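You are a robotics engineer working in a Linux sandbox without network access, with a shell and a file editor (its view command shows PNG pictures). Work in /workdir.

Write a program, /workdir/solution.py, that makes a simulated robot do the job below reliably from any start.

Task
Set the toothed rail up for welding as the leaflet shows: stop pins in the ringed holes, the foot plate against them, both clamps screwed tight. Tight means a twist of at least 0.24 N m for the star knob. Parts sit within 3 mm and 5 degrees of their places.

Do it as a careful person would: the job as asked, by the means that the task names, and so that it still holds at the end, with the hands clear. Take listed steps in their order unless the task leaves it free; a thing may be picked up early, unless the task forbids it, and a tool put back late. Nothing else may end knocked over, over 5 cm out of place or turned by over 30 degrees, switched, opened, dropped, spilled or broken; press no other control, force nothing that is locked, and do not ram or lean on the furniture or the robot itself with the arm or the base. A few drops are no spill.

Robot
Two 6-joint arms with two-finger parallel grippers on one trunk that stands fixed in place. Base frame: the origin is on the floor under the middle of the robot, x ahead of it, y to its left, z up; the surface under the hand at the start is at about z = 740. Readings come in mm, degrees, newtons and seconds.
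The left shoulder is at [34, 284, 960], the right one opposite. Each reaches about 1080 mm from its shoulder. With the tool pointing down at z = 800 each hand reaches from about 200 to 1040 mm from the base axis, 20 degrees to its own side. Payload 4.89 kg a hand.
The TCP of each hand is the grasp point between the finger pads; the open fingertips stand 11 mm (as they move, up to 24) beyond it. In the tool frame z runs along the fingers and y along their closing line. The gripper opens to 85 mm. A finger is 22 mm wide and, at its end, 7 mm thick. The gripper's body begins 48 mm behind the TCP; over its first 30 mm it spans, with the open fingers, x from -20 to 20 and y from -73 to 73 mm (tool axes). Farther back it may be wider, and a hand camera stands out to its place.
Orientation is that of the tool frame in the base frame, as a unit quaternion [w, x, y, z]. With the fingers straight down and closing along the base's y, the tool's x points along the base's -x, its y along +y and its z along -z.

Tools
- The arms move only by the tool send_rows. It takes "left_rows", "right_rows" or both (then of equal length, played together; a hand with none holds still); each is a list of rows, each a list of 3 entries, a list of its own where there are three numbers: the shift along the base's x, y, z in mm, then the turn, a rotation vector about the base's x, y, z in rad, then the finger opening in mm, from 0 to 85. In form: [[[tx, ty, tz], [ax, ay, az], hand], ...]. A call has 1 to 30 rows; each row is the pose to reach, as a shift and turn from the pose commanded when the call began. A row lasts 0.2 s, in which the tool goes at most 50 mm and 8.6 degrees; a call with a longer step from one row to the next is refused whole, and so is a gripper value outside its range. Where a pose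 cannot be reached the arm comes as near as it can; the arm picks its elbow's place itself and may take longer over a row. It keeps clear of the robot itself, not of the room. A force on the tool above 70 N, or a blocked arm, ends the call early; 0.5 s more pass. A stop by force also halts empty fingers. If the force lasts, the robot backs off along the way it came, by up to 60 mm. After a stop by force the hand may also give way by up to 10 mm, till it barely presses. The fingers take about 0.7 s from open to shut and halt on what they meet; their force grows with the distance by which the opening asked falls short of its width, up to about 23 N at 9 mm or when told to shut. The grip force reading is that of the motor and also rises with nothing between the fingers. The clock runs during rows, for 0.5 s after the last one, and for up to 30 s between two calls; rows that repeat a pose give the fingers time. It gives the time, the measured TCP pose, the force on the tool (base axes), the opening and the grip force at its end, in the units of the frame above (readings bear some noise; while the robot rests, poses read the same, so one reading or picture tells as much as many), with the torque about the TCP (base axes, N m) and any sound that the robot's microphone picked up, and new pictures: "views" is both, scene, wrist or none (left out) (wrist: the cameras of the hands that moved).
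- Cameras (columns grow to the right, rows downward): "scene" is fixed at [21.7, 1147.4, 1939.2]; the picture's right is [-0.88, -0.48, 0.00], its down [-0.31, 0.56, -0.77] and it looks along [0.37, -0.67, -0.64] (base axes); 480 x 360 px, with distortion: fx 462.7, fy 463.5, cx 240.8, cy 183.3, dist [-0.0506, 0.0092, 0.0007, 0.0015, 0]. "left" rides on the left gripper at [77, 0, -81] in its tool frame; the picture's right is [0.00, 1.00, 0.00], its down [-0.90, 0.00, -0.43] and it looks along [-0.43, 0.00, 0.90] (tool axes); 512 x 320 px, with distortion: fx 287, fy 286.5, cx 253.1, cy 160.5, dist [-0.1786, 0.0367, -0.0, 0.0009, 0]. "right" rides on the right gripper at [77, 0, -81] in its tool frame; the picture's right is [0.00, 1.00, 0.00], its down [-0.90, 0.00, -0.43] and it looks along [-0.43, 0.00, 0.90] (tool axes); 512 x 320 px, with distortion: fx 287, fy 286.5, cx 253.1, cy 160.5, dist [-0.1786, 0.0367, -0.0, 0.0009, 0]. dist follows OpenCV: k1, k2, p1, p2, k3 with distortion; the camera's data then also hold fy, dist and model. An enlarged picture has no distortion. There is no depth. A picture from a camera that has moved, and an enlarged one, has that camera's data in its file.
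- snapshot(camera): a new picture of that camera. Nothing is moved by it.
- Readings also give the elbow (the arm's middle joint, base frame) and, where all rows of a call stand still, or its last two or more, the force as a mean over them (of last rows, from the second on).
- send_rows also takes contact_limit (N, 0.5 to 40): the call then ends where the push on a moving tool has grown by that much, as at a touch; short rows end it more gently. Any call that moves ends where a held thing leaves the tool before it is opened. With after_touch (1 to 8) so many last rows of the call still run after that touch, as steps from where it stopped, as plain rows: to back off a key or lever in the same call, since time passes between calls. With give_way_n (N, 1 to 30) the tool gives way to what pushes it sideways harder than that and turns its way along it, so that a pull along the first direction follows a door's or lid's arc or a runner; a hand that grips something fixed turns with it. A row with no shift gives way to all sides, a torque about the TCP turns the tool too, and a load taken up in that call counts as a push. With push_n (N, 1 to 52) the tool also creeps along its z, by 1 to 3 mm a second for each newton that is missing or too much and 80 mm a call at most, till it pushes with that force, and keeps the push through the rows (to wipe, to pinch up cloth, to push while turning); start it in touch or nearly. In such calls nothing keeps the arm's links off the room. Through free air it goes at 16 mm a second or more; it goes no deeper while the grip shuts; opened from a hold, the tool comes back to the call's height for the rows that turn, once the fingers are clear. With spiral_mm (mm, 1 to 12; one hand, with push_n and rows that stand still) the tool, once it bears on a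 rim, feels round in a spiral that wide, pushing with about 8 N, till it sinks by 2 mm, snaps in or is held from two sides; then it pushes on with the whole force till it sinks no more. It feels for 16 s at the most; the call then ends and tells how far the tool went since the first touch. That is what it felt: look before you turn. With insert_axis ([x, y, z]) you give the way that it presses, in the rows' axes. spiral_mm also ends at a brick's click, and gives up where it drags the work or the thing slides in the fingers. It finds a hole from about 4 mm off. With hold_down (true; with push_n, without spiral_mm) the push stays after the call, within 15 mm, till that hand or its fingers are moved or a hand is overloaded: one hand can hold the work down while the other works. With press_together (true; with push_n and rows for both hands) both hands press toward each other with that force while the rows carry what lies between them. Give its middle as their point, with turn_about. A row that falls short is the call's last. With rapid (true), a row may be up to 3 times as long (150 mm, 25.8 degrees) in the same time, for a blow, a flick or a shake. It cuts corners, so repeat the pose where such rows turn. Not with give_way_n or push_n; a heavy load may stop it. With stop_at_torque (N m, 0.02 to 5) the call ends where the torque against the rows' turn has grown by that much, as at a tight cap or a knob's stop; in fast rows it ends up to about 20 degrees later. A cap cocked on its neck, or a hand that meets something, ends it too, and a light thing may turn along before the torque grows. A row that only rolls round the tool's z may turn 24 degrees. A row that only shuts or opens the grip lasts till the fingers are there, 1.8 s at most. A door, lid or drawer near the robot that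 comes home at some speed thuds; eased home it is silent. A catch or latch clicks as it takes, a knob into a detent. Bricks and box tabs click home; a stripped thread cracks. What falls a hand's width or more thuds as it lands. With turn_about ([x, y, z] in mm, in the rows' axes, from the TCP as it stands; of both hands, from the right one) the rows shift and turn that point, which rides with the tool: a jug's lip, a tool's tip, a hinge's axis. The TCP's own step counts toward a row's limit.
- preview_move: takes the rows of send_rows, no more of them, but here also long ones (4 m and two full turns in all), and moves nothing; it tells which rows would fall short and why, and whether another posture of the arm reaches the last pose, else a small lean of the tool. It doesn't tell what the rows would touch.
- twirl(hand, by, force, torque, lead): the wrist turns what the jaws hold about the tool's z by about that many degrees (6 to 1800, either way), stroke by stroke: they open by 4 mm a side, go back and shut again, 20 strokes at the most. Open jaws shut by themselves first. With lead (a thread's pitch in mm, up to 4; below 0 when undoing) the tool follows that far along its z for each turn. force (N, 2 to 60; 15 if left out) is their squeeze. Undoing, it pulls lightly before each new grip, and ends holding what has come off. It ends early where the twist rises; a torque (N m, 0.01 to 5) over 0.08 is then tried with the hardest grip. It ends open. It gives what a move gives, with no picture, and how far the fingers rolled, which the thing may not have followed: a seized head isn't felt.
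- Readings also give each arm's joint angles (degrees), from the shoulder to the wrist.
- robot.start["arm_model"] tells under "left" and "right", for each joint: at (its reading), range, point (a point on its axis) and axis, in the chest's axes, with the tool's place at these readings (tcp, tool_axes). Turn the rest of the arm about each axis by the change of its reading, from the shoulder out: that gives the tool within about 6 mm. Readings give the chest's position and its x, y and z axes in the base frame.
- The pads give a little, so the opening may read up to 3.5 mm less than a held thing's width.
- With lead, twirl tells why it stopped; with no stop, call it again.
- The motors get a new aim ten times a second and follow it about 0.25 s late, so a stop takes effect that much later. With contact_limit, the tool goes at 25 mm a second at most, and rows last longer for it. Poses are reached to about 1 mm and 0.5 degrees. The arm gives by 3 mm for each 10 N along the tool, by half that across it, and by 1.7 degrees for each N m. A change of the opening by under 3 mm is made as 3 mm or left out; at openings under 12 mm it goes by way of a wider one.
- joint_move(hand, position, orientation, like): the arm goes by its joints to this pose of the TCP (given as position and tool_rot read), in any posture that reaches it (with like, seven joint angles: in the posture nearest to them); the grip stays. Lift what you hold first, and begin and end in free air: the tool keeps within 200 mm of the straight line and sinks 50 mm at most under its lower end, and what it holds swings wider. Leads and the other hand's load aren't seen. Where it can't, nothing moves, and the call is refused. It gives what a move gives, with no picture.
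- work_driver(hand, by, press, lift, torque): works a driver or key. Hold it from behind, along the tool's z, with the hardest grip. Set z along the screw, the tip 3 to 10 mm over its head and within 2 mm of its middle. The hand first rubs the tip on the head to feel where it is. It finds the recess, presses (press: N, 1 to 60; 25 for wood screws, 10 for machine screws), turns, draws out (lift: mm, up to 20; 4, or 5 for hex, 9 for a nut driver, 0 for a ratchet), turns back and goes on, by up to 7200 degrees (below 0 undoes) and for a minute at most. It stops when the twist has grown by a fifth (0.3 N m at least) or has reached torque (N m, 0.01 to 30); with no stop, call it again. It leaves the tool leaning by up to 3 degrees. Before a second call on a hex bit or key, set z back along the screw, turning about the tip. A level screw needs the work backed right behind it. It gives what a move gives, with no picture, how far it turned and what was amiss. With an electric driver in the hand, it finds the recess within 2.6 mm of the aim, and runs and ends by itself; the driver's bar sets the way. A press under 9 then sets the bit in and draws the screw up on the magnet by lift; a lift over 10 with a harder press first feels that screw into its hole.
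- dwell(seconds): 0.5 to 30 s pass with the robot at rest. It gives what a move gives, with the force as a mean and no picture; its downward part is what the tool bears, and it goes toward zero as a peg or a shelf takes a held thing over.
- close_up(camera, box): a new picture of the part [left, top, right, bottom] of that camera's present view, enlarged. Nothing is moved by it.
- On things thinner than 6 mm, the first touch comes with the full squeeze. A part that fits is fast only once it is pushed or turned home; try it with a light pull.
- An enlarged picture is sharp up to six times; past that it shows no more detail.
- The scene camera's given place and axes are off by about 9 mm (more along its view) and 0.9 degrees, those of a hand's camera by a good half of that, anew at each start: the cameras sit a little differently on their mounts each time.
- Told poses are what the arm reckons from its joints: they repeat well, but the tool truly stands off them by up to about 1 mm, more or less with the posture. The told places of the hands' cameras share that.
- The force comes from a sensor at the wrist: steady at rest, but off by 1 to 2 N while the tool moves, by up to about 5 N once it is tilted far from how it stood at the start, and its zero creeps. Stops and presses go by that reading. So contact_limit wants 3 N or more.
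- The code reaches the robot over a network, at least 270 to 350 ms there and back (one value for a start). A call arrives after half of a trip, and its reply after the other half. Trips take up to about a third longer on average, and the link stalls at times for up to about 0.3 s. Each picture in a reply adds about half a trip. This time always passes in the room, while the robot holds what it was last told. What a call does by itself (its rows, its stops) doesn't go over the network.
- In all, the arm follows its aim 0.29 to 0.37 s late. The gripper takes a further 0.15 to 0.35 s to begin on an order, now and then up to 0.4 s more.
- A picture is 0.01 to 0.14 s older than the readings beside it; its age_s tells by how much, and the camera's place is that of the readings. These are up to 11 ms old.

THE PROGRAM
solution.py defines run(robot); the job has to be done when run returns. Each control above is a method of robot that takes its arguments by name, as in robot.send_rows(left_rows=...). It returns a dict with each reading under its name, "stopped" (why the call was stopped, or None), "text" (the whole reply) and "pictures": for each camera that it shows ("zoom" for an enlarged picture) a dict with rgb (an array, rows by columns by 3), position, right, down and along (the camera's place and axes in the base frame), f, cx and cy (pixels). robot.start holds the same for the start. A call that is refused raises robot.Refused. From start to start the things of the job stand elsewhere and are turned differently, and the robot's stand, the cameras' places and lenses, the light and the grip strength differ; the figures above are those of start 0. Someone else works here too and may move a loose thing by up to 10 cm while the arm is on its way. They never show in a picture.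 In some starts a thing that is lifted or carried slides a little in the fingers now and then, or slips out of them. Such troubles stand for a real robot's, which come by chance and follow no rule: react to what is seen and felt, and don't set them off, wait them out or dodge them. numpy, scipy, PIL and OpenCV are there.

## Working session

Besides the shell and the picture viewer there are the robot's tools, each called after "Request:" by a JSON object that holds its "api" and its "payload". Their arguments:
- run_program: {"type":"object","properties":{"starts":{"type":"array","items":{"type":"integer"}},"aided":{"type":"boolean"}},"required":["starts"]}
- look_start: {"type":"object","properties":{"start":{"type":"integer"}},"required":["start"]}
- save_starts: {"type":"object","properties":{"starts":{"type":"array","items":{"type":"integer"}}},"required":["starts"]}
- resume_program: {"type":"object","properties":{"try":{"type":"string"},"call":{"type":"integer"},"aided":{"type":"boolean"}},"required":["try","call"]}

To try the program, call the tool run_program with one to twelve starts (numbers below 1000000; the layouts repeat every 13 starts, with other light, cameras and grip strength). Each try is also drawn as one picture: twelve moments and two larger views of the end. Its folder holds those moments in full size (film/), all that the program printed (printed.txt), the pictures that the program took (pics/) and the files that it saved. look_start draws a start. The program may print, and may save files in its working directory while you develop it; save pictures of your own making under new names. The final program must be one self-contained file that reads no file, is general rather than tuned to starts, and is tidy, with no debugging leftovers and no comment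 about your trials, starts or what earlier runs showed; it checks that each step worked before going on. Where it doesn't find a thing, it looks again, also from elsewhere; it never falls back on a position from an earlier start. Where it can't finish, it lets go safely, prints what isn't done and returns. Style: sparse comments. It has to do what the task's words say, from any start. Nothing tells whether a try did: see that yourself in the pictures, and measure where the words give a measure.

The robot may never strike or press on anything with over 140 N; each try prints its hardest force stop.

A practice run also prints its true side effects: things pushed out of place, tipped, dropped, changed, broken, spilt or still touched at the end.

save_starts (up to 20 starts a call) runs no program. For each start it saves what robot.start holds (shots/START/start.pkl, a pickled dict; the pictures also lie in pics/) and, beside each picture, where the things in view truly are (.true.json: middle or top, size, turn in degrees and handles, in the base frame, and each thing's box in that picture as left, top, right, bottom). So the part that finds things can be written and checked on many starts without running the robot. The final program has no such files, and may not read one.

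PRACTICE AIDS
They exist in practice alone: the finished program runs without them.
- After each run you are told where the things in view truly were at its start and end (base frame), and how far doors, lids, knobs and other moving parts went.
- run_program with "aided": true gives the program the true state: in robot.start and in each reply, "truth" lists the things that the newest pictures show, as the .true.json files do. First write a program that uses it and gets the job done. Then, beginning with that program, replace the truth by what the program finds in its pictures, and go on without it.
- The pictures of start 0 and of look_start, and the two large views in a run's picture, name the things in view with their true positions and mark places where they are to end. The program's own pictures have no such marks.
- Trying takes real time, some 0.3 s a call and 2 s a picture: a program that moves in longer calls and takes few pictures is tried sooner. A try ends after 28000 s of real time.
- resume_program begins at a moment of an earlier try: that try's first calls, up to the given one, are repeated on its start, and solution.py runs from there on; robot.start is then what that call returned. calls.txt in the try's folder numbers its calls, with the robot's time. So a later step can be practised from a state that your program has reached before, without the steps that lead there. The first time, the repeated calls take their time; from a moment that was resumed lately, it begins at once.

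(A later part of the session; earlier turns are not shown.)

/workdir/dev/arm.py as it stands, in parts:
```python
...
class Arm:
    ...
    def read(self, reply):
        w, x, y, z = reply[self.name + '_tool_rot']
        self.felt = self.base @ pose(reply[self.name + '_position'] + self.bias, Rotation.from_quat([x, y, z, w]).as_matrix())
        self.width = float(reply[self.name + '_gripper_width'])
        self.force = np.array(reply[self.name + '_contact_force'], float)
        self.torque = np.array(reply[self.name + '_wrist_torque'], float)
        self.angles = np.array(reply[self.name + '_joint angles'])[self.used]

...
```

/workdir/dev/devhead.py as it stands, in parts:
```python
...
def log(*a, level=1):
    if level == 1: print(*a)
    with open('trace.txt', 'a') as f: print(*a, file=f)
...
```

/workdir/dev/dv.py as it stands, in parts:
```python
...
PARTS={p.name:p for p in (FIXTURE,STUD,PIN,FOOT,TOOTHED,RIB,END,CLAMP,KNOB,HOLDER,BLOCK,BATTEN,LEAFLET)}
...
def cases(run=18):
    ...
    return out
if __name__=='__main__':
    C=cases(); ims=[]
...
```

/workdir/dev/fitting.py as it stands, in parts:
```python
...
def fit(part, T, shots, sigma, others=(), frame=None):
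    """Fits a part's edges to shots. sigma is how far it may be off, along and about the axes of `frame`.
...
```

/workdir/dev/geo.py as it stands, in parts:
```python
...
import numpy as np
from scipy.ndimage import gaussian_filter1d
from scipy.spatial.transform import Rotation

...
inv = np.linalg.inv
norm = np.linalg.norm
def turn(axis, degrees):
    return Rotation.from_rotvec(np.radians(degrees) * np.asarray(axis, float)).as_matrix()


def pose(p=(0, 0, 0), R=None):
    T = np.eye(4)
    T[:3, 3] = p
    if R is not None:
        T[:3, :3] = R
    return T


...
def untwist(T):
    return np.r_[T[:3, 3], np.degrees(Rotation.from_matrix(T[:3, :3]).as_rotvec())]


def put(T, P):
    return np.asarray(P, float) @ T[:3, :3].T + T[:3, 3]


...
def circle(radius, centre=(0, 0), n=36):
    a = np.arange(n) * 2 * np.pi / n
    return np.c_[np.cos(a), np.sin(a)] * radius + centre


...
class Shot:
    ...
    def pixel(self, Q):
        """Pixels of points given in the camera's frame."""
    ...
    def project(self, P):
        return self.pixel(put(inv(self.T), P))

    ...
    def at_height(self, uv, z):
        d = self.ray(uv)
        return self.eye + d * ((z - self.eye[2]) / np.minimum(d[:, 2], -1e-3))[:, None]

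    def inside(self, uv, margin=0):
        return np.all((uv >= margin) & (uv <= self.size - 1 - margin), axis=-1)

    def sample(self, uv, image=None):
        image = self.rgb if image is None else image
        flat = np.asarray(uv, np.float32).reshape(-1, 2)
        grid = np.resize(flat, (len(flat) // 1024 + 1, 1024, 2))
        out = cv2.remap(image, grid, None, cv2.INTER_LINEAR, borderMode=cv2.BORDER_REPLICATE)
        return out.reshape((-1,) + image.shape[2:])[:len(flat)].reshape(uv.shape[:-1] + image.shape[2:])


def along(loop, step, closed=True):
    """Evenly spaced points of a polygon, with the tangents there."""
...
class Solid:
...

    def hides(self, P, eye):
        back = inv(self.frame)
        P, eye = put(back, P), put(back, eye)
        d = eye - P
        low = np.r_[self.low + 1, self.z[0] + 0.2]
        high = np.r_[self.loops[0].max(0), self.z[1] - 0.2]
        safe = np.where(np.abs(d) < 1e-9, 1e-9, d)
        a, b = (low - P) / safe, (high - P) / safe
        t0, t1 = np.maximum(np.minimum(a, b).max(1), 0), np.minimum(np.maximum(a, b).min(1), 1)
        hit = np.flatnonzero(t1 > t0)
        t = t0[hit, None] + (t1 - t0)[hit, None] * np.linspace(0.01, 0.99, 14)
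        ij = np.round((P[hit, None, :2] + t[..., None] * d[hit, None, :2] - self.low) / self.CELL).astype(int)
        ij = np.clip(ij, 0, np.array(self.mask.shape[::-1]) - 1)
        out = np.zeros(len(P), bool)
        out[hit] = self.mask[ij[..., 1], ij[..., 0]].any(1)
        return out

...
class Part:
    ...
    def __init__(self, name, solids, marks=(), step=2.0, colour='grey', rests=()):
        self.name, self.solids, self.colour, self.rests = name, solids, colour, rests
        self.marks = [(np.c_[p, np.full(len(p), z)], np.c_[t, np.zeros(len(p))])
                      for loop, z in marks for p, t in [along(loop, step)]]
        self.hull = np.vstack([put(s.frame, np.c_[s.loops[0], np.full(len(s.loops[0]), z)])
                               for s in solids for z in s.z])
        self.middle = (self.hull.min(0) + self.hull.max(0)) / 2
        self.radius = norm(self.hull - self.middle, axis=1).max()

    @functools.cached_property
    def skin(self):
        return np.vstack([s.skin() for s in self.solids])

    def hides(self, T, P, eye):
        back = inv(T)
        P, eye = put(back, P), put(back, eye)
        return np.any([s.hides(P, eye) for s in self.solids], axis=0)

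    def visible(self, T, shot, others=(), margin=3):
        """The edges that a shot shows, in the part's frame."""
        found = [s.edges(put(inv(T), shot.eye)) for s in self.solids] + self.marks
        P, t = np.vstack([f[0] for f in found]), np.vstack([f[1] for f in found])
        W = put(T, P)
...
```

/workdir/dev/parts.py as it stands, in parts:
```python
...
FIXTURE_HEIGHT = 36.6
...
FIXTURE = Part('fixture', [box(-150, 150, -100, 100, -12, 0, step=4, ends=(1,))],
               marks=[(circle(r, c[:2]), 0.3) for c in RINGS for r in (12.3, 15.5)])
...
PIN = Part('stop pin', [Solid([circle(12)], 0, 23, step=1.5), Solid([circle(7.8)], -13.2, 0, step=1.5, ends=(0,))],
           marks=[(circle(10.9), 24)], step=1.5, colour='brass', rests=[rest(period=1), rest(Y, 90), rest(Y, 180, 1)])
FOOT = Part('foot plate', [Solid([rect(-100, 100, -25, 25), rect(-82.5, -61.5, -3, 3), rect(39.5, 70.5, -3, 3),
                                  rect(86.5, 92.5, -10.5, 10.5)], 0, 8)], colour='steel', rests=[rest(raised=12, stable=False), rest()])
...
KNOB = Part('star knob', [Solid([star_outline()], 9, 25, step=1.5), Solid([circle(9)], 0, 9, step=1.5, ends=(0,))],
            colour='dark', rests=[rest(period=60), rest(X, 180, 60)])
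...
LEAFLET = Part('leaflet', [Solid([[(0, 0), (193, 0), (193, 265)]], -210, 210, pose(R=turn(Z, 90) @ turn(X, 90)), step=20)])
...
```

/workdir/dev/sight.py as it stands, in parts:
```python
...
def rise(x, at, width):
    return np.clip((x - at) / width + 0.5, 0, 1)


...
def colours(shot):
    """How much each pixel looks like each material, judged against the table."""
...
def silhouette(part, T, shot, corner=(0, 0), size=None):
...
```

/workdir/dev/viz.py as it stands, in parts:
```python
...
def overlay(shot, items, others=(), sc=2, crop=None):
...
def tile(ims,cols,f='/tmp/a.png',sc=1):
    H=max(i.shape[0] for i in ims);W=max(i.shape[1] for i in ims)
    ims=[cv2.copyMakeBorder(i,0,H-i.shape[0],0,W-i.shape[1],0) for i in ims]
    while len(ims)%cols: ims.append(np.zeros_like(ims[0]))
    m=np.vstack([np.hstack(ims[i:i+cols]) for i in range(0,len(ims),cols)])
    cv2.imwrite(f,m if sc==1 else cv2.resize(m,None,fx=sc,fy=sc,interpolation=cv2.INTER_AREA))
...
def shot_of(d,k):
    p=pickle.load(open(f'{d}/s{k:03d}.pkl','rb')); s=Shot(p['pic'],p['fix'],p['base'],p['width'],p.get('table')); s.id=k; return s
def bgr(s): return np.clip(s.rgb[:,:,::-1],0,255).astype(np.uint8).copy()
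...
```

View /tmp/a.png

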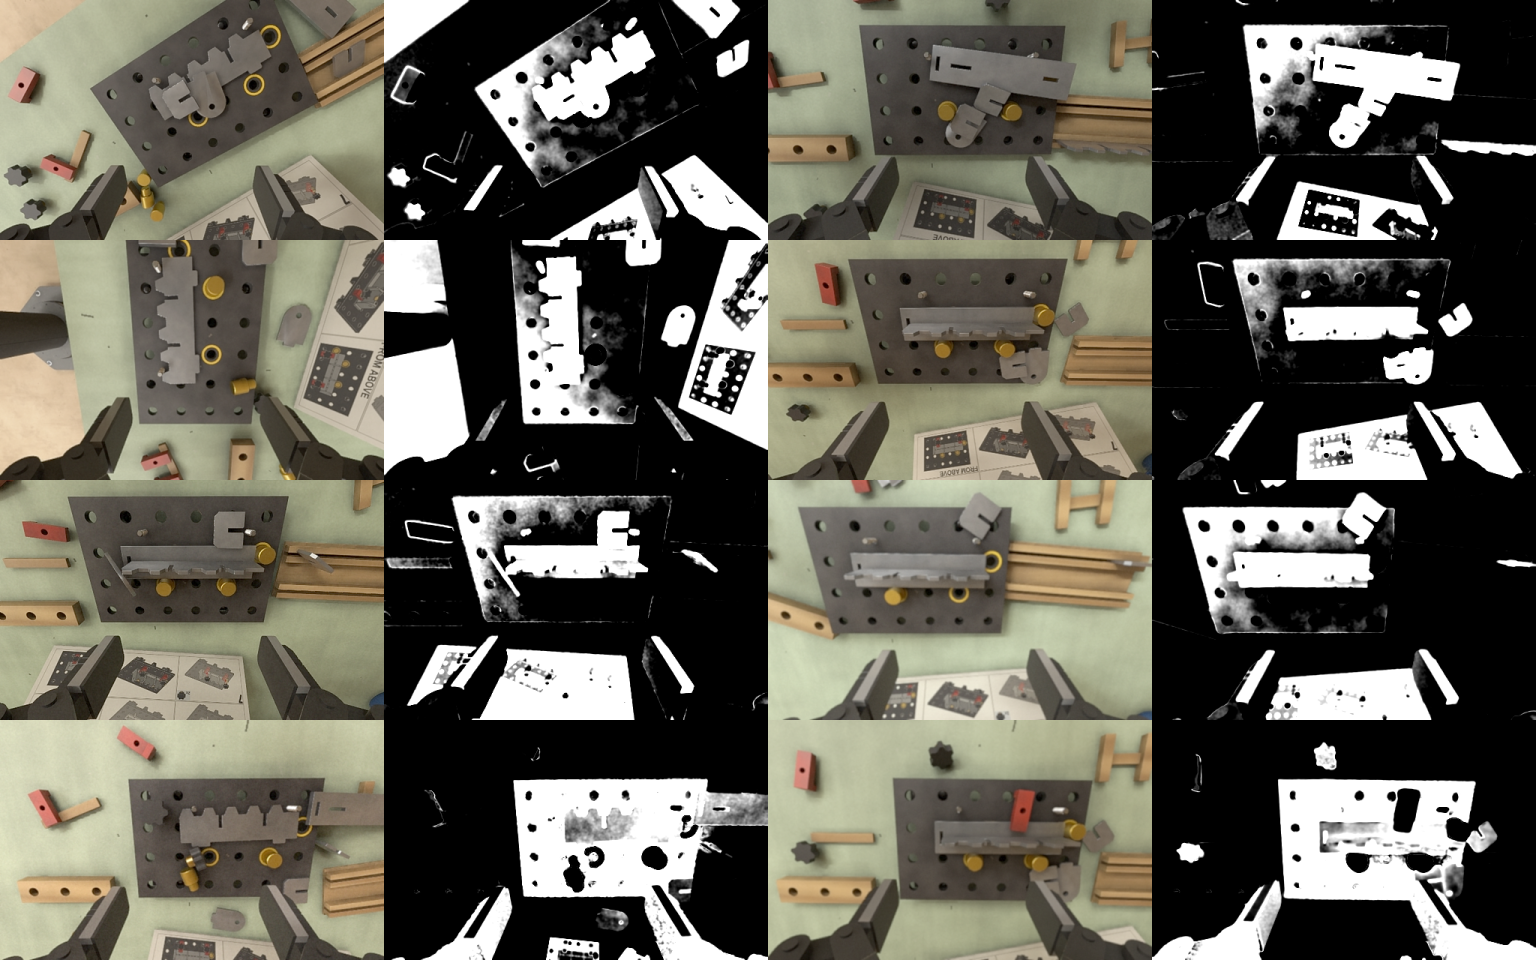

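```bash
cd /workdir/dev; python3 - <<'E'
s=open('geo.py').read()
s=s.replace('''    def hides(self, P, eye):
        back = inv(self.frame)
''','''    def facets(self):
        """Points of the surface with their outward normals: many on the sides, few on the ends."""
        face = np.argwhere(self.mask[14::28, 14::28])[:, ::-1] * 28 * self.CELL + self.low + 3.5
        found = [(np.c_[face, np.full(len(face), z)], np.tile(side * Z, (len(face), 1))) for z, side in zip(self.z, (-1, 1))]
        levels = np.linspace(*self.z, 2 * int((self.z[1] - self.z[0]) / 8) + 3)[1::2]
        for (k, loop), z in itertools.product(enumerate(self.loops), levels):
            p, t = along(loop, 2.5)
            found.append((np.c_[p, np.full(len(p), z)], np.c_[t[:, 1], -t[:, 0], np.zeros(len(p))] * (-1 if k else 1)))
        return np.hstack([put(self.frame, np.vstack([f[0] for f in found])), np.vstack([f[1] for f in found]) @ self.frame[:3, :3].T])

    def hides(self, P, eye):
        back = inv(self.frame)
''',1)
open('geo.py','w').write(s)
E
cat > loose.py <<'E'
from sight import *  # dev


def depth_map(shot, known):
    """How far off the known things are, pixel by pixel."""
    P = np.vstack([put(T, part.skin) for part, T in known if part is not LEAFLET])
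    uv = np.round(shot.project(P)).astype(int)
    keep, depth = shot.inside(uv), np.full(shot.size[::-1], 1e4, np.float32)
    np.minimum.at(depth, (uv[keep, 1], uv[keep, 0]), norm(P[keep] - shot.eye, axis=1).astype(np.float32))
    return cv2.erode(depth, np.ones((int(shot.f[0] / 130) + 1,) * 2, np.uint8))


def evidence(part, shot, known, F):
    """How much each pixel looks like a part; not a number where a known thing looks alike."""
    def covered(things):
        return cv2.dilate(np.max([silhouette(p, T, shot) for p, T in [*shot.screens, *things]], 0), np.ones((3, 3), np.uint8)) > 0

    image = colours(shot)[part.colour].copy()
    alike = [(p, T) for p, T in known if p.family == part.family and p is not FIXTURE]
    if part is KNOB:
        image = np.maximum(image, colours(shot)['brass'] * ~covered([(p, T) for p, T in known if p is PIN]))
    if part.family == 'grey':
        v, u = np.mgrid[:shot.size[1], :shot.size[0]]
        P = put(inv(F), shot.at_height(np.c_[u.ravel(), v.ravel()], F[2, 3]))[:, :2].reshape(*u.shape, 2)
        top, hole = np.all(np.abs(P) < (149, 99), axis=2), norm(P % 50 - 25, axis=2) < 10
        bare = top & ~hole & ~covered([(p, T) for p, T in known if p is not FIXTURE])
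        image[silhouette(FIXTURE, F, shot) > 0] = np.nan
        if bare.sum() > 2000:
            light = np.log(cv2.GaussianBlur(shot.rgb, (0, 0), 1).mean(2) + 4)
            x, y = np.moveaxis(P / 100, 2, 0)
            terms = np.stack([x ** 0, x, y, x * x, x * y, y * y], 2)
            A, b, rest = terms[bare][::7], light[bare][::7], light - np.percentile(light[bare], 35)
            for scale in (0.15, 0.1, 0.06, 0.06):
                w = 1 / (1 + (rest[bare][::7] / scale) ** 2)
                rest = light - terms @ np.linalg.lstsq(A * w[:, None], b * w, rcond=None)[0]
            if part is KNOB:
                image[top & ~hole] = rise(np.abs(rest), 0.09, 0.1)[top & ~hole]
            else:
                image[top] = (rise(rest, 0.16, 0.14) * colours(shot)['grey'])[top]
    image[covered(alike)] = np.nan
    return image.astype(np.float32)


class Cloud:
    """Where in a box of space several shots agree that there is something of a part's colour."""

    def __init__(self, part, shots, known, F, centre, half, cell):
        table = F[2, 3] - FIXTURE_HEIGHT
        self.low, self.cell = np.r_[centre[:2] - half, table - 10], cell
        self.shape = (np.array([2 * half, 2 * half, 140]) / cell).astype(int)
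        self.P = P = self.low + cell * np.indices(self.shape).reshape(3, -1).T
        total, count, shown = np.zeros((3, len(P)), np.float32)
        for shot in shots:
            uv = shot.project(P)
            value = shot.sample(uv, evidence(part, shot, known, F))
            clear = norm(P - shot.eye, axis=1) < shot.sample(uv, depth_map(shot, known)) + 1
            valid = clear & shot.inside(uv) & ~np.isnan(value)
            total += np.where(valid, np.log(0.04 + np.nan_to_num(value)), 0)
            count += valid
            shown += clear & shot.inside(uv)
        self.V = np.where(count > 1, np.exp(total / np.maximum(count, 1)), np.nan)
        self.V[(shown == 0) | (P[:, 2] < table) | (count == 1) & (total < -1)] = 0
        self.V = self.V.reshape(self.shape).astype(np.float32)

    def blurred(self, mm):
        weight = gaussian_filter(1.0 - np.isnan(self.V), mm / self.cell)
        return np.where(weight > 0.3, gaussian_filter(np.nan_to_num(self.V), mm / self.cell) / np.maximum(weight, 0.3), np.nan)

    def lumps(self, size):
        """The middles of its densest places, the densest first."""
        V = gaussian_filter(np.nan_to_num(self.V) ** 3, 0.3 * size / self.cell)
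        peaks = np.flatnonzero((V == maximum_filter(V, int(size / self.cell) * 2 + 1)) & (V > 0.2 * V.max()) & (V > 0.01))
        return self.P[peaks[np.argsort(-V.ravel()[peaks])]]

    def poses(self, part, centre, keep):
        """The poses near a point at which a part's surface best follows the cloud's."""
        dice = np.random.default_rng(0)
        facets = dice.permutation(np.vstack([s.facets() for s in part.solids]))

        def merit(V, step, n, R, p):
            points = np.vstack([facets[:n, :3] - part.middle + side * step * facets[:n, 3:] for side in (-0.7, 1)])
            out = []
            for k in range(0, len(R), 2000):
                ijk = np.float32(R[k:k + 2000] / self.cell) @ np.float32(points.T) + np.float32((p[k:k + 2000] - self.low) / self.cell + 0.5)[..., None]
                inner, outer = np.split(V.ravel()[np.ravel_multi_index(ijk.astype(np.int32).swapaxes(0, 1), V.shape, mode='clip')], 2, 1)
                out.append(np.nansum(inner - outer, 1) + 0.3 * np.nansum(inner - 0.7, 1))
            return np.concatenate(out) / (len(points) / 2)

        n = int(2500 * part.radius)
        R, p = Rotation.random(n, dice).as_matrix(), centre + dice.normal(0, 3 + part.radius / 7, (n, 3)) * (1, 1, 0.7)
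        best = np.argsort(-merit(self.blurred(3), 3.5, 60, R, p))[:300]
        R, p = R[best], p[best]
        for blur, spreads, n in ((2.5, (4, 3, 2.5, 2), 80), (1, (2, 1.5, 1, 1, 0.6, 0.6), 200)):
            V = self.blurred(blur)
            for spread in spreads:
                moves = dice.normal(0, spread, (len(R), 24, 6)) * (np.arange(24) > 0)[:, None] * dice.uniform(0, 1, (len(R), 24, 6))
                turns = Rotation.from_rotvec((moves[..., 3:] * 2 / np.minimum(part.radius, np.ptp(part.hull, axis=0)[[1, 0, 0]] + 20)).reshape(-1, 3))
                Rs, ps = np.repeat(R, 24, 0) @ turns.as_matrix(), np.repeat(p, 24, 0) + moves[..., :3].reshape(-1, 3)
                scores = merit(V, 2 + blur / 2, n, Rs, ps).reshape(-1, 24)
                best = scores.argmax(1) + 24 * np.arange(len(R))
                R, p = Rs[best], ps[best]
        found = []
        for k in np.argsort(-scores.max(1)):
            T = upright(part, pose(p[k] - R[k] @ part.middle, R[k]))
            if len(found) < keep and all(apart(part, T, U) > 3 for _, U in found):
                found.append((scores[k].max(), T))
        return found


def apart(part, T, U):
    """How far the shapes of a part at two poses lie apart."""
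    return part.tree.query(put(inv(U) @ T, part.hull))[0].max()


def upright(part, T):
    return T @ pose(2 * part.middle * Z, turn(X, 180)) if part is FOOT and T[2, 2] < 0 else T


def settle(part, shots, known, F, centre):
    """The pose of a part that lies anyhow near a point, and the share of its edges that were found."""
    cloud = Cloud(part, shots, known, F, centre, part.radius + 35, 1.5 if part.radius < 50 else 2.5)
    others = [(p, T) for p, T in known if norm(put(T, p.middle) - centre) < 120 + p.radius]
    tilt = min(4.0, 150 / part.radius)
    fits = [(merit, *fit(part, T, shots, [1.5, 1.5, 1.5, tilt, tilt, tilt], others)) for merit, T in cloud.poses(part, centre, 8)]
    merit, T, quality = max(fits, key=lambda f: f[0] + f[2])
    log('settled', part.name, untwist(T), np.array([(f[0], f[2]) for f in fits]).ravel(), level=2)  # dev
    return T, merit, quality
E
python3 - <<'E'
s=open('/workdir/dev/geo.py').read()
s=s.replace("from scipy.ndimage import gaussian_filter1d\n","from scipy.ndimage import gaussian_filter, gaussian_filter1d, maximum_filter\nfrom scipy.spatial import cKDTree\n")
s=s.replace("        self.name, self.solids, self.colour, self.rests = name, solids, colour, rests\n","        self.name, self.solids, self.colour, self.rests = name, solids, colour, rests\n        self.family = 'grey' if colour in ('steel', 'dark') else colour\n")
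s=s.replace('''    def hides(self, T, P, eye):
        back = inv(T)''','''    @functools.cached_property
    def tree(self):
        return cKDTree(self.skin)

    def hides(self, T, P, eye):
        back = inv(T)''')
open('/workdir/dev/geo.py','w').write(s)
E
cat > t8.py <<'E'
from dv import *
from loose import *
import time, multiprocessing as mp
C=cases()
def one(i):
    c=C[i]; part=PARTS[c['part']]
    shots=[shot_of(c['dir'],k) for k in c['ids']]
    known=c['known']; F=c['F']
    t0=time.time()
    L=Cloud(part,shots[:4],known,F,c['at'],220,4).lumps(part.radius)
    true=np.array(c['true']['centre'])
    d=norm(L-true,axis=1) if len(L) else np.array([999])
    k=d.argmin(); t1=time.time()
    centre=L[k] if d[k]<30 else true+3
    T,m,q=settle(part,shots[:4] if len(sys.argv)<3 else shots,known,F,centre)
    msg='%d %d %s lump#%d/%d d%.0f | err %.1f tilt %.0f/%d m %.2f q %.2f t %.1f %.1f'%(i,c['st'],part.name,k,len(L),d[k],norm(put(T,part.middle)-true),np.degrees(np.arccos(T[2,2])),c['true']['tilt'],m,q,t1-t0,time.time()-t1)
    im=overlay(shots[1],[(part,T)],known,sc=2,crop=(250,200)); cv2.putText(im,str(i),(5,20),0,.7,(0,255,255),2)
    return msg,im,T
if __name__=='__main__':
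    cv2.setNumThreads(1)
    ids=[i for i,c in enumerate(C) if c['part'] in sys.argv[1].split(',') and c['true'] and c['true']['centre'][2]>700]
    with mp.Pool(min(mp.cpu_count(),8)) as P: R=P.map(one,ids,1)
    for r in R: print(r[0])
    tile([r[1] for r in R],6)
E
nproc; OMP_NUM_THREADS=1 python3 t8.py "rib,end plate,foot plate"
```

```text
2
3 45 foot plate lump#1/2 d27 | err 0.9 tilt 0/0 m 0.56 q 0.77 t 0.9 3.9
4 45 end plate lump#4/6 d39 | err 19.7 tilt 94/98 m 0.52 q 0.17 t 0.8 2.5
5 45 rib lump#0/8 d98 | err 1.2 tilt 0/0 m 0.64 q 0.71 t 0.8 2.4
6 45 rib lump#6/9 d23 | err 31.2 tilt 164/98 m 0.33 q 0.33 t 0.8 2.4
11 46 end plate lump#3/4 d18 | err 2.5 tilt 90/90 m 0.72 q 0.79 t 0.8 2.8
12 46 rib lump#1/3 d19 | err 8.8 tilt 90/98 m 0.32 q 0.40 t 0.8 2.5
13 46 rib lump#1/3 d40 | err 1.6 tilt 91/91 m 0.46 q 0.73 t 0.8 2.5
21 47 foot plate lump#1/2 d7 | err 1.1 tilt 9/9 m 0.57 q 0.74 t 0.9 4.1
22 47 end plate lump#2/6 d22 | err 1.2 tilt 90/90 m 0.69 q 0.81 t 0.8 2.6
23 47 rib lump#0/3 d82 | err 1.0 tilt 180/180 m 0.46 q 0.76 t 0.8 2.5
24 47 rib lump#7/8 d14 | err 1.0 tilt 92/90 m 0.68 q 0.75 t 0.8 2.4
29 50 end plate lump#1/2 d13 | err 2.0 tilt 89/90 m 0.69 q 0.79 t 0.9 2.9
30 50 rib lump#5/6 d13 | err 2.6 tilt 90/90 m 0.76 q 0.75 t 0.9 2.5
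31 50 rib lump#1/3 d23 | err 6.4 tilt 92/98 m 0.50 q 0.63 t 0.9 2.6
36 51 end plate lump#2/3 d198 | err 2.6 tilt 47/47 m 0.31 q 0.85 t 0.9 2.8
37 51 rib lump#1/2 d5 | err 2.4 tilt 1/0 m 0.61 q 0.72 t 0.9 2.5
38 51 rib lump#1/3 d11 | err 2.4 tilt 91/90 m 0.50 q 0.87 t 0.8 2.6
43 52 end plate lump#1/2 d13 | err 1.7 tilt 90/90 m 0.65 q 0.68 t 0.8 2.7
44 52 rib lump#2/3 d14 | err 2.5 tilt 90/90 m 0.67 q 0.67 t 1.6 2.9
```

View /tmp/a.png

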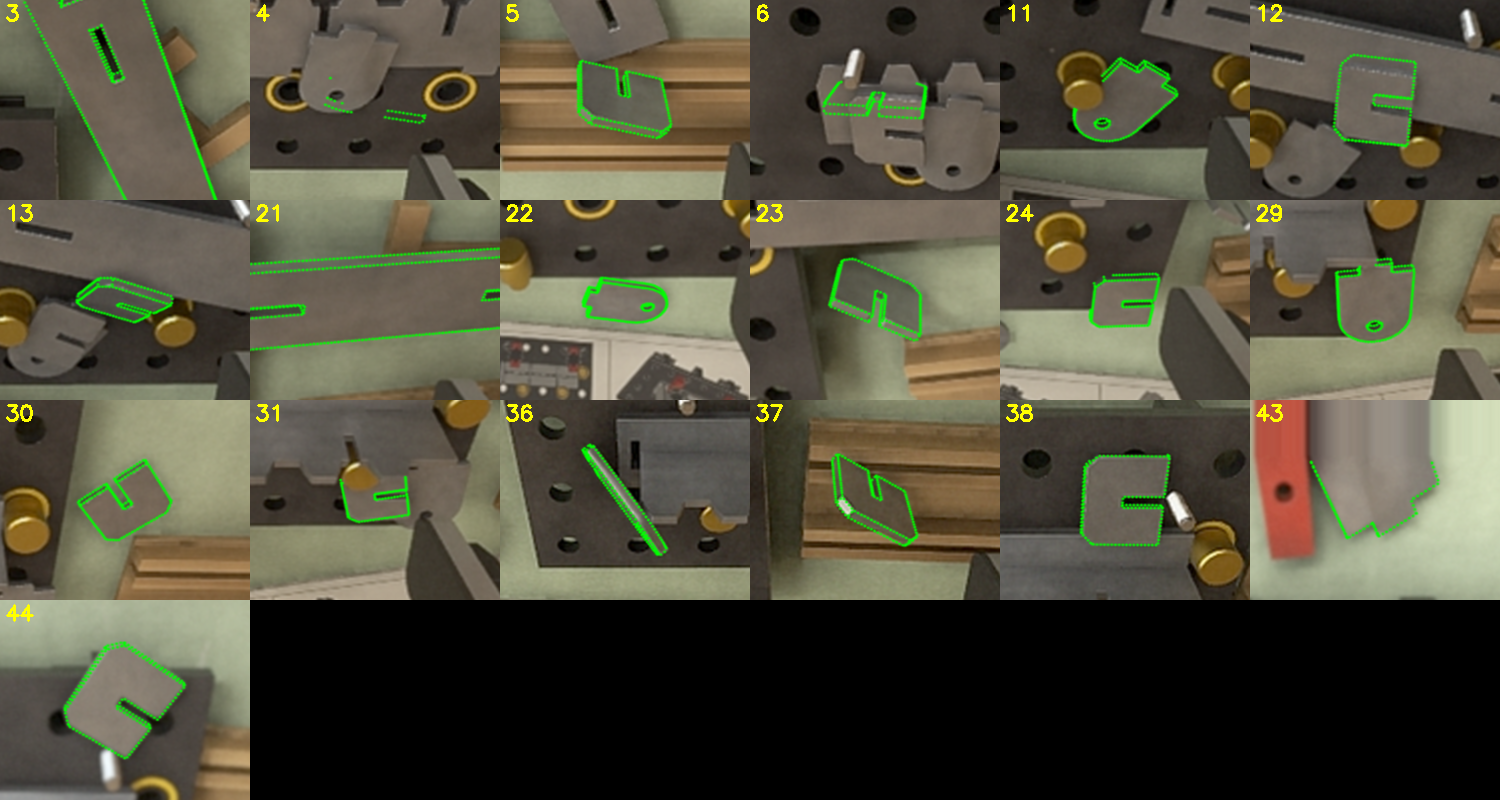

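```bash
cd /workdir/dev; cat > t9.py <<'E'
from dv import *
from loose import *
C=cases(); ims=[]
for i in map(int,sys.argv[1:]):
    c=C[i]; part=PARTS[c['part']]
    shots=[shot_of(c['dir'],k) for k in c['ids']]
    cl=Cloud(part,shots[:4],c['known'],c['F'],c['at'],220,4)
    V=np.nan_to_num(cl.V)
    im=np.stack([V.max(2),(V>0.6).sum(2)/8,(V>0.6).sum(2)/8],2).clip(0,1)[::-1,::-1]
    im=cv2.resize((im*255).astype(np.uint8),None,fx=3,fy=3,interpolation=cv2.INTER_NEAREST)
    def px(p): return tuple(int(v) for v in (330-(p[:2]-cl.low[:2])/4*3)[::-1])
    cv2.circle(im,px(np.array(c['true']['centre'])),22,(0,255,0))
    for k,l in enumerate(cl.lumps(part.radius)): cv2.putText(im,str(k),px(l),0,.5,(0,0,255),2)
    cv2.putText(im,str(i),(5,20),0,.7,(0,255,255),2)
    ims.append(im)
tile(ims,4)
E
python3 t9.py 5 11 22 23 24 30 36 44
```

```text
(no output)
```

View /tmp/a.png

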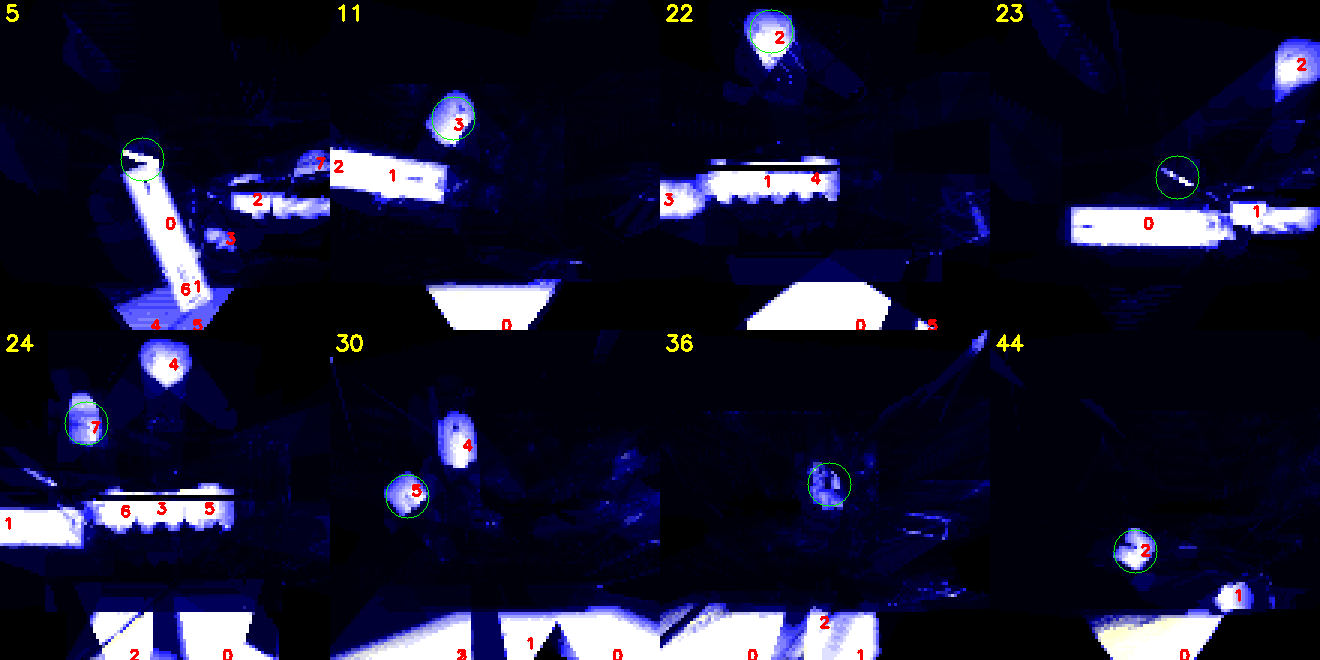

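```bash
cd /workdir/dev; python3 - <<'E'
s=open('loose.py').read()
a=s.index('    def lumps'); b=s.index('    def poses')
s=s[:a]+'''    def lumps(self, part):
        """The middles of the lumps that are about as big as a part, the likeliest first."""
        labels = label(np.nan_to_num(self.V) > 0.5, np.ones((3, 3, 3)))[0].ravel()
        sizes = np.bincount(labels) * self.cell ** 3 / part.volume
        found = []
        for k in np.flatnonzero((sizes > 0.08) & (sizes < 15)):
            P = self.P[labels == k]
            found.append((abs(np.log(sizes[k] / 1.5)), np.r_[P[:, :2].mean(0), np.percentile(P[:, 2], 35)]))
        return [at for _, at in sorted(found, key=lambda f: f[0])]

'''+s[b:]
open('loose.py','w').write(s)
s=open('geo.py').read()
s=s.replace("gaussian_filter1d, maximum_filter","gaussian_filter1d, label")
s=s.replace("        self.radius = norm(self.hull - self.middle, axis=1).max()\n","        self.radius = norm(self.hull - self.middle, axis=1).max()\n        self.volume = sum(s.mask.sum() * s.CELL ** 2 * (s.z[1] - s.z[0]) for s in solids)\n")
open('geo.py','w').write(s)
s=open('t8.py').read()
s=s.replace(".lumps(part.radius)",".lumps(part)").replace("d=norm(L-true,axis=1)","d=norm(np.array(L)-true,axis=1)")
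open('t8.py','w').write(s)
E
OMP_NUM_THREADS=1 python3 t8.py "rib,end plate,foot plate" | cut -c1-80;  OMP_NUM_THREADS=1 python3 t8.py "stop pin,clamp,star knob"| cut -c1-80
```

```text
3 45 foot plate lump#0/2 d1 | err 0.9 tilt 0/0 m 0.59 q 0.77 t 0.8 3.7
4 45 end plate lump#3/12 d3 | err 18.1 tilt 93/98 m 0.50 q 0.20 t 0.8 2.4
5 45 rib lump#6/8 d48 | err 1.2 tilt 0/0 m 0.64 q 0.71 t 0.8 2.2
6 45 rib lump#0/8 d43 | err 14.9 tilt 91/98 m 0.26 q 0.34 t 0.7 2.2
11 46 end plate lump#0/1 d10 | err 2.3 tilt 90/90 m 0.72 q 0.83 t 0.8 2.4
12 46 rib lump#0/2 d75 | err 10.2 tilt 91/98 m 0.33 q 0.41 t 0.8 2.3
13 46 rib lump#0/2 d79 | err 1.6 tilt 91/91 m 0.46 q 0.73 t 0.8 2.3
21 47 foot plate lump#0/2 d7 | err 1.1 tilt 9/9 m 0.57 q 0.74 t 0.7 3.7
22 47 end plate lump#3/7 d18 | err 1.2 tilt 90/90 m 0.69 q 0.81 t 0.7 2.5
23 47 rib lump#2/6 d4 | err 0.9 tilt 180/180 m 0.45 q 0.76 t 0.7 2.2
24 47 rib lump#3/10 d4 | err 1.0 tilt 92/90 m 0.69 q 0.75 t 0.7 2.1
29 50 end plate lump#0/1 d4 | err 2.0 tilt 90/90 m 0.71 q 0.78 t 0.8 2.6
30 50 rib lump#0/4 d6 | err 2.6 tilt 90/90 m 0.77 q 0.75 t 0.8 2.3
31 50 rib lump#2/4 d18 | err 6.2 tilt 93/98 m 0.53 q 0.63 t 0.8 2.4
36 51 end plate lump#0/6 d13 | err 2.6 tilt 47/47 m 0.31 q 0.84 t 0.7 2.4
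37 51 rib lump#0/3 d7 | err 2.3 tilt 0/0 m 0.61 q 0.73 t 0.8 2.4
38 51 rib lump#2/8 d7 | err 2.4 tilt 91/90 m 0.50 q 0.87 t 0.8 2.3
43 52 end plate lump#0/3 d5 | err 1.7 tilt 90/90 m 0.65 q 0.68 t 0.8 2.4
44 52 rib lump#1/2 d6 | err 2.3 tilt 90/90 m 0.70 q 0.67 t 0.7 2.2
0 45 stop pin lump#0/5 d1 | err 1.1 tilt 2/0 m 0.66 q 0.78 t 0.5 1.8
1 45 stop pin lump#0/4 d1 | err 1.2 tilt 2/0 m 0.70 q 0.77 t 0.5 1.6
2 45 stop pin lump#2/5 d14 | err 1.0 tilt 87/90 m 0.51 q 0.68 t 0.4 1.6
7 45 clamp lump#0/1 d3 | err 5.7 tilt 174/4 m 0.51 q 0.52 t 0.4 2.1
8 45 clamp lump#0/2 d4 | err 0.8 tilt 10/9 m 0.57 q 0.81 t 0.4 2.1
9 45 star knob lump#1/15 d7 | err 2.2 tilt 97/90 m 0.36 q 0.57 t 0.8 2.3
10 45 star knob lump#3/6 d7 | err 2.6 tilt 178/180 m 0.36 q 0.67 t 0.7 2.1
14 46 clamp lump#0/1 d8 | err 1.9 tilt 45/44 m 0.48 q 0.61 t 0.4 2.3
15 46 clamp lump#0/2 d6 | err 6.1 tilt 153/9 m 0.48 q 0.47 t 0.4 1.9
16 46 star knob lump#0/5 d4 | err 1.2 tilt 100/90 m 0.24 q 0.47 t 0.9 2.3
17 46 star knob lump#0/11 d4 | err 8.8 tilt 178/0 m 0.41 q 0.47 t 0.8 2.1
18 47 stop pin lump#0/4 d5 | err 1.4 tilt 92/90 m 0.65 q 0.74 t 0.3 1.6
19 47 stop pin lump#1/3 d4 | err 13.2 tilt 177/0 m 0.46 q 0.63 t 0.4 1.5
20 47 stop pin lump#1/3 d2 | err 1.1 tilt 91/90 m 0.58 q 0.81 t 0.3 1.5
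25 47 clamp lump#0/1 d2 | err 0.5 tilt 178/180 m 0.60 q 0.81 t 0.4 2.1
26 47 star knob lump#0/4 d60 | err 13.4 tilt 92/90 m 0.23 q 0.35 t 0.7 2.3
27 47 star knob lump#0/10 d61 | err 30.9 tilt 112/0 m 0.27 q 0.22 t 0.7 2.3
28 49 stop pin lump#0/4 d3 | err 1.8 tilt 92/90 m 0.63 q 0.79 t 0.4 1.7
32 50 clamp lump#0/1 d4 | err 1.9 tilt 7/0 m 0.44 q 0.65 t 0.4 2.3
33 50 clamp lump#0/1 d5 | err 4.1 tilt 9/9 m 0.56 q 0.79 t 0.4 2.1
34 50 star knob lump#0/10 d4 | err 3.3 tilt 1/0 m 0.47 q 0.59 t 0.8 2.2
35 50 star knob lump#0/15 d7 | err 2.6 tilt 53/52 m 0.41 q 0.57 t 0.8 2.3
39 51 clamp lump#0/1 d4 | err 2.1 tilt 11/9 m 0.60 q 0.79 t 0.4 2.0
40 51 clamp lump#0/2 d4 | err 2.0 tilt 10/9 m 0.58 q 0.76 t 0.4 2.0
41 51 star knob lump#1/10 d41 | err 28.9 tilt 147/0 m 0.18 q 0.18 t 0.8 2.5
42 51 star knob lump#6/17 d31 | err 37.5 tilt 92/0 m 0.14 q 0.25 t 0.8 2.3
46 52 clamp lump#0/1 d4 | err 1.5 tilt 1/0 m 0.60 q 0.83 t 0.4 2.1
47 52 clamp lump#0/1 d5 | err 1.4 tilt 1/0 m 0.64 q 0.82 t 0.4 2.1
48 52 star knob lump#0/12 d2 | err 1.6 tilt 1/0 m 0.50 q 0.75 t 0.8 2.3
49 52 star knob lump#1/13 d2 | err 2.0 tilt 1/0 m 0.51 q 0.78 t 0.8 2.2
```

View /tmp/a.png

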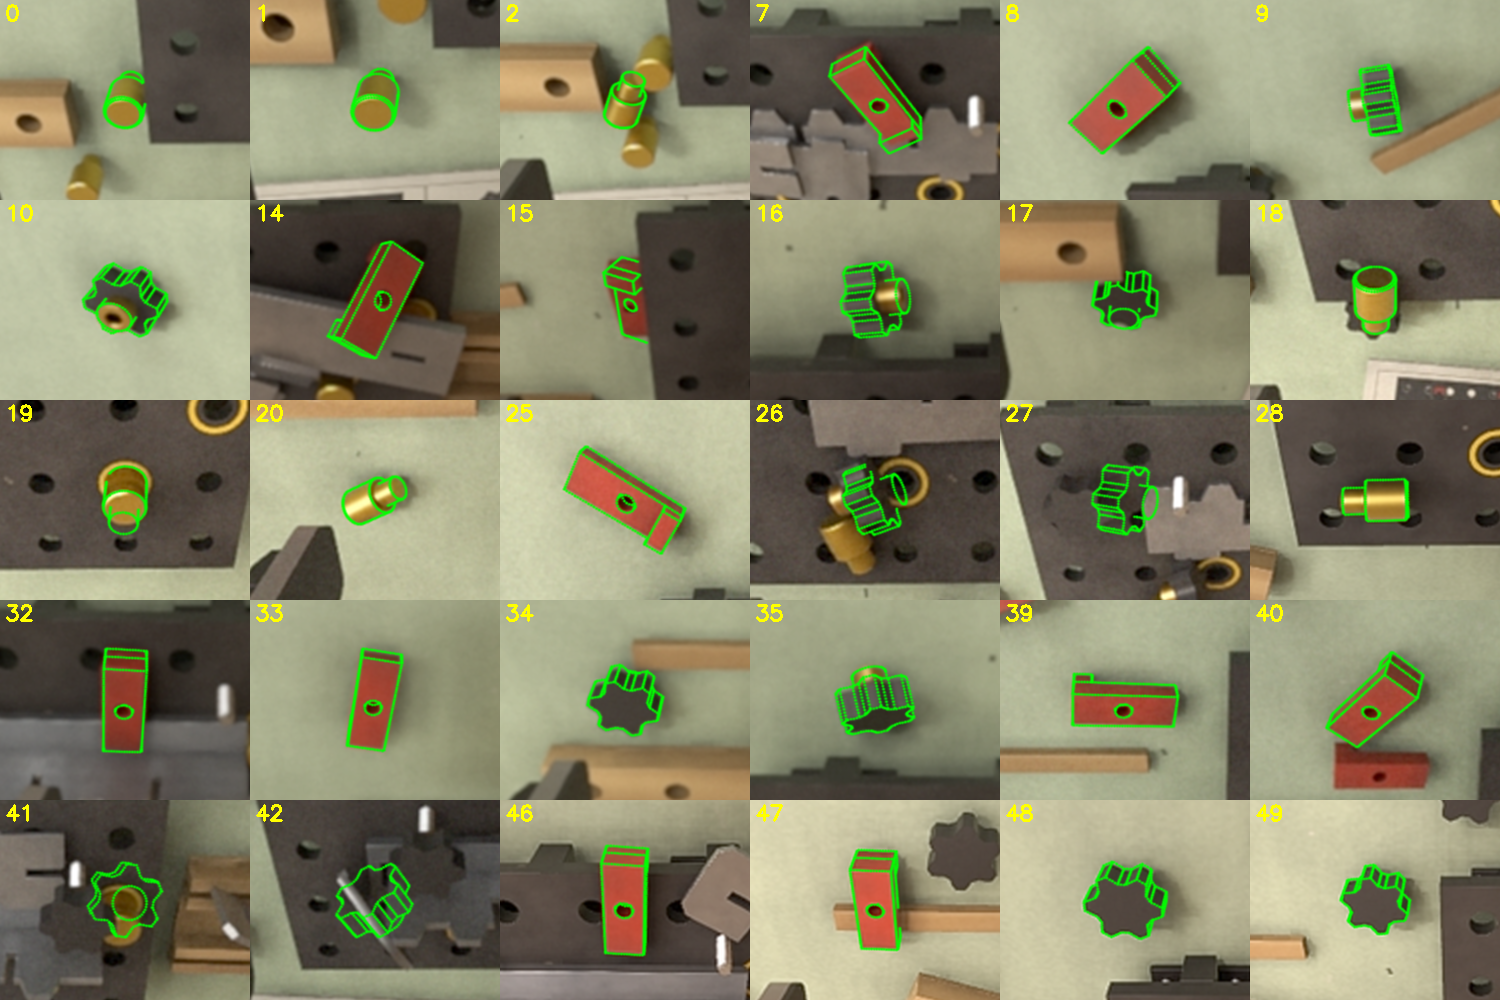

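```bash
cd /workdir/dev; cat > t7.py <<'E'
from dv import *
from loose import *
C=cases(); ims=[]
for i in map(int,sys.argv[1:]):
  c=C[i]
  for k in c['ids'][:3]:
    s=shot_of(c['dir'],k)
    m=evidence(PARTS[c['part']],s,c['known'],c['F'])
    im=np.clip(255*(bgr(s)/255*2)**0.9,0,255).astype(np.uint8)
    e=np.repeat((np.nan_to_num(m)*255).astype(np.uint8)[...,None],3,2); e[np.isnan(m)]=(120,60,0)
    uv=tuple(map(float,np.clip(s.project(np.array(c['true']['centre'])),(125,100),(387,220))))
    ims+= [cv2.getRectSubPix(x,(250,200),uv) for x in (im,e)]
tile(ims,6)
E
python3 t7.py 26 27 41 16 17
```

```text
(no output)
```

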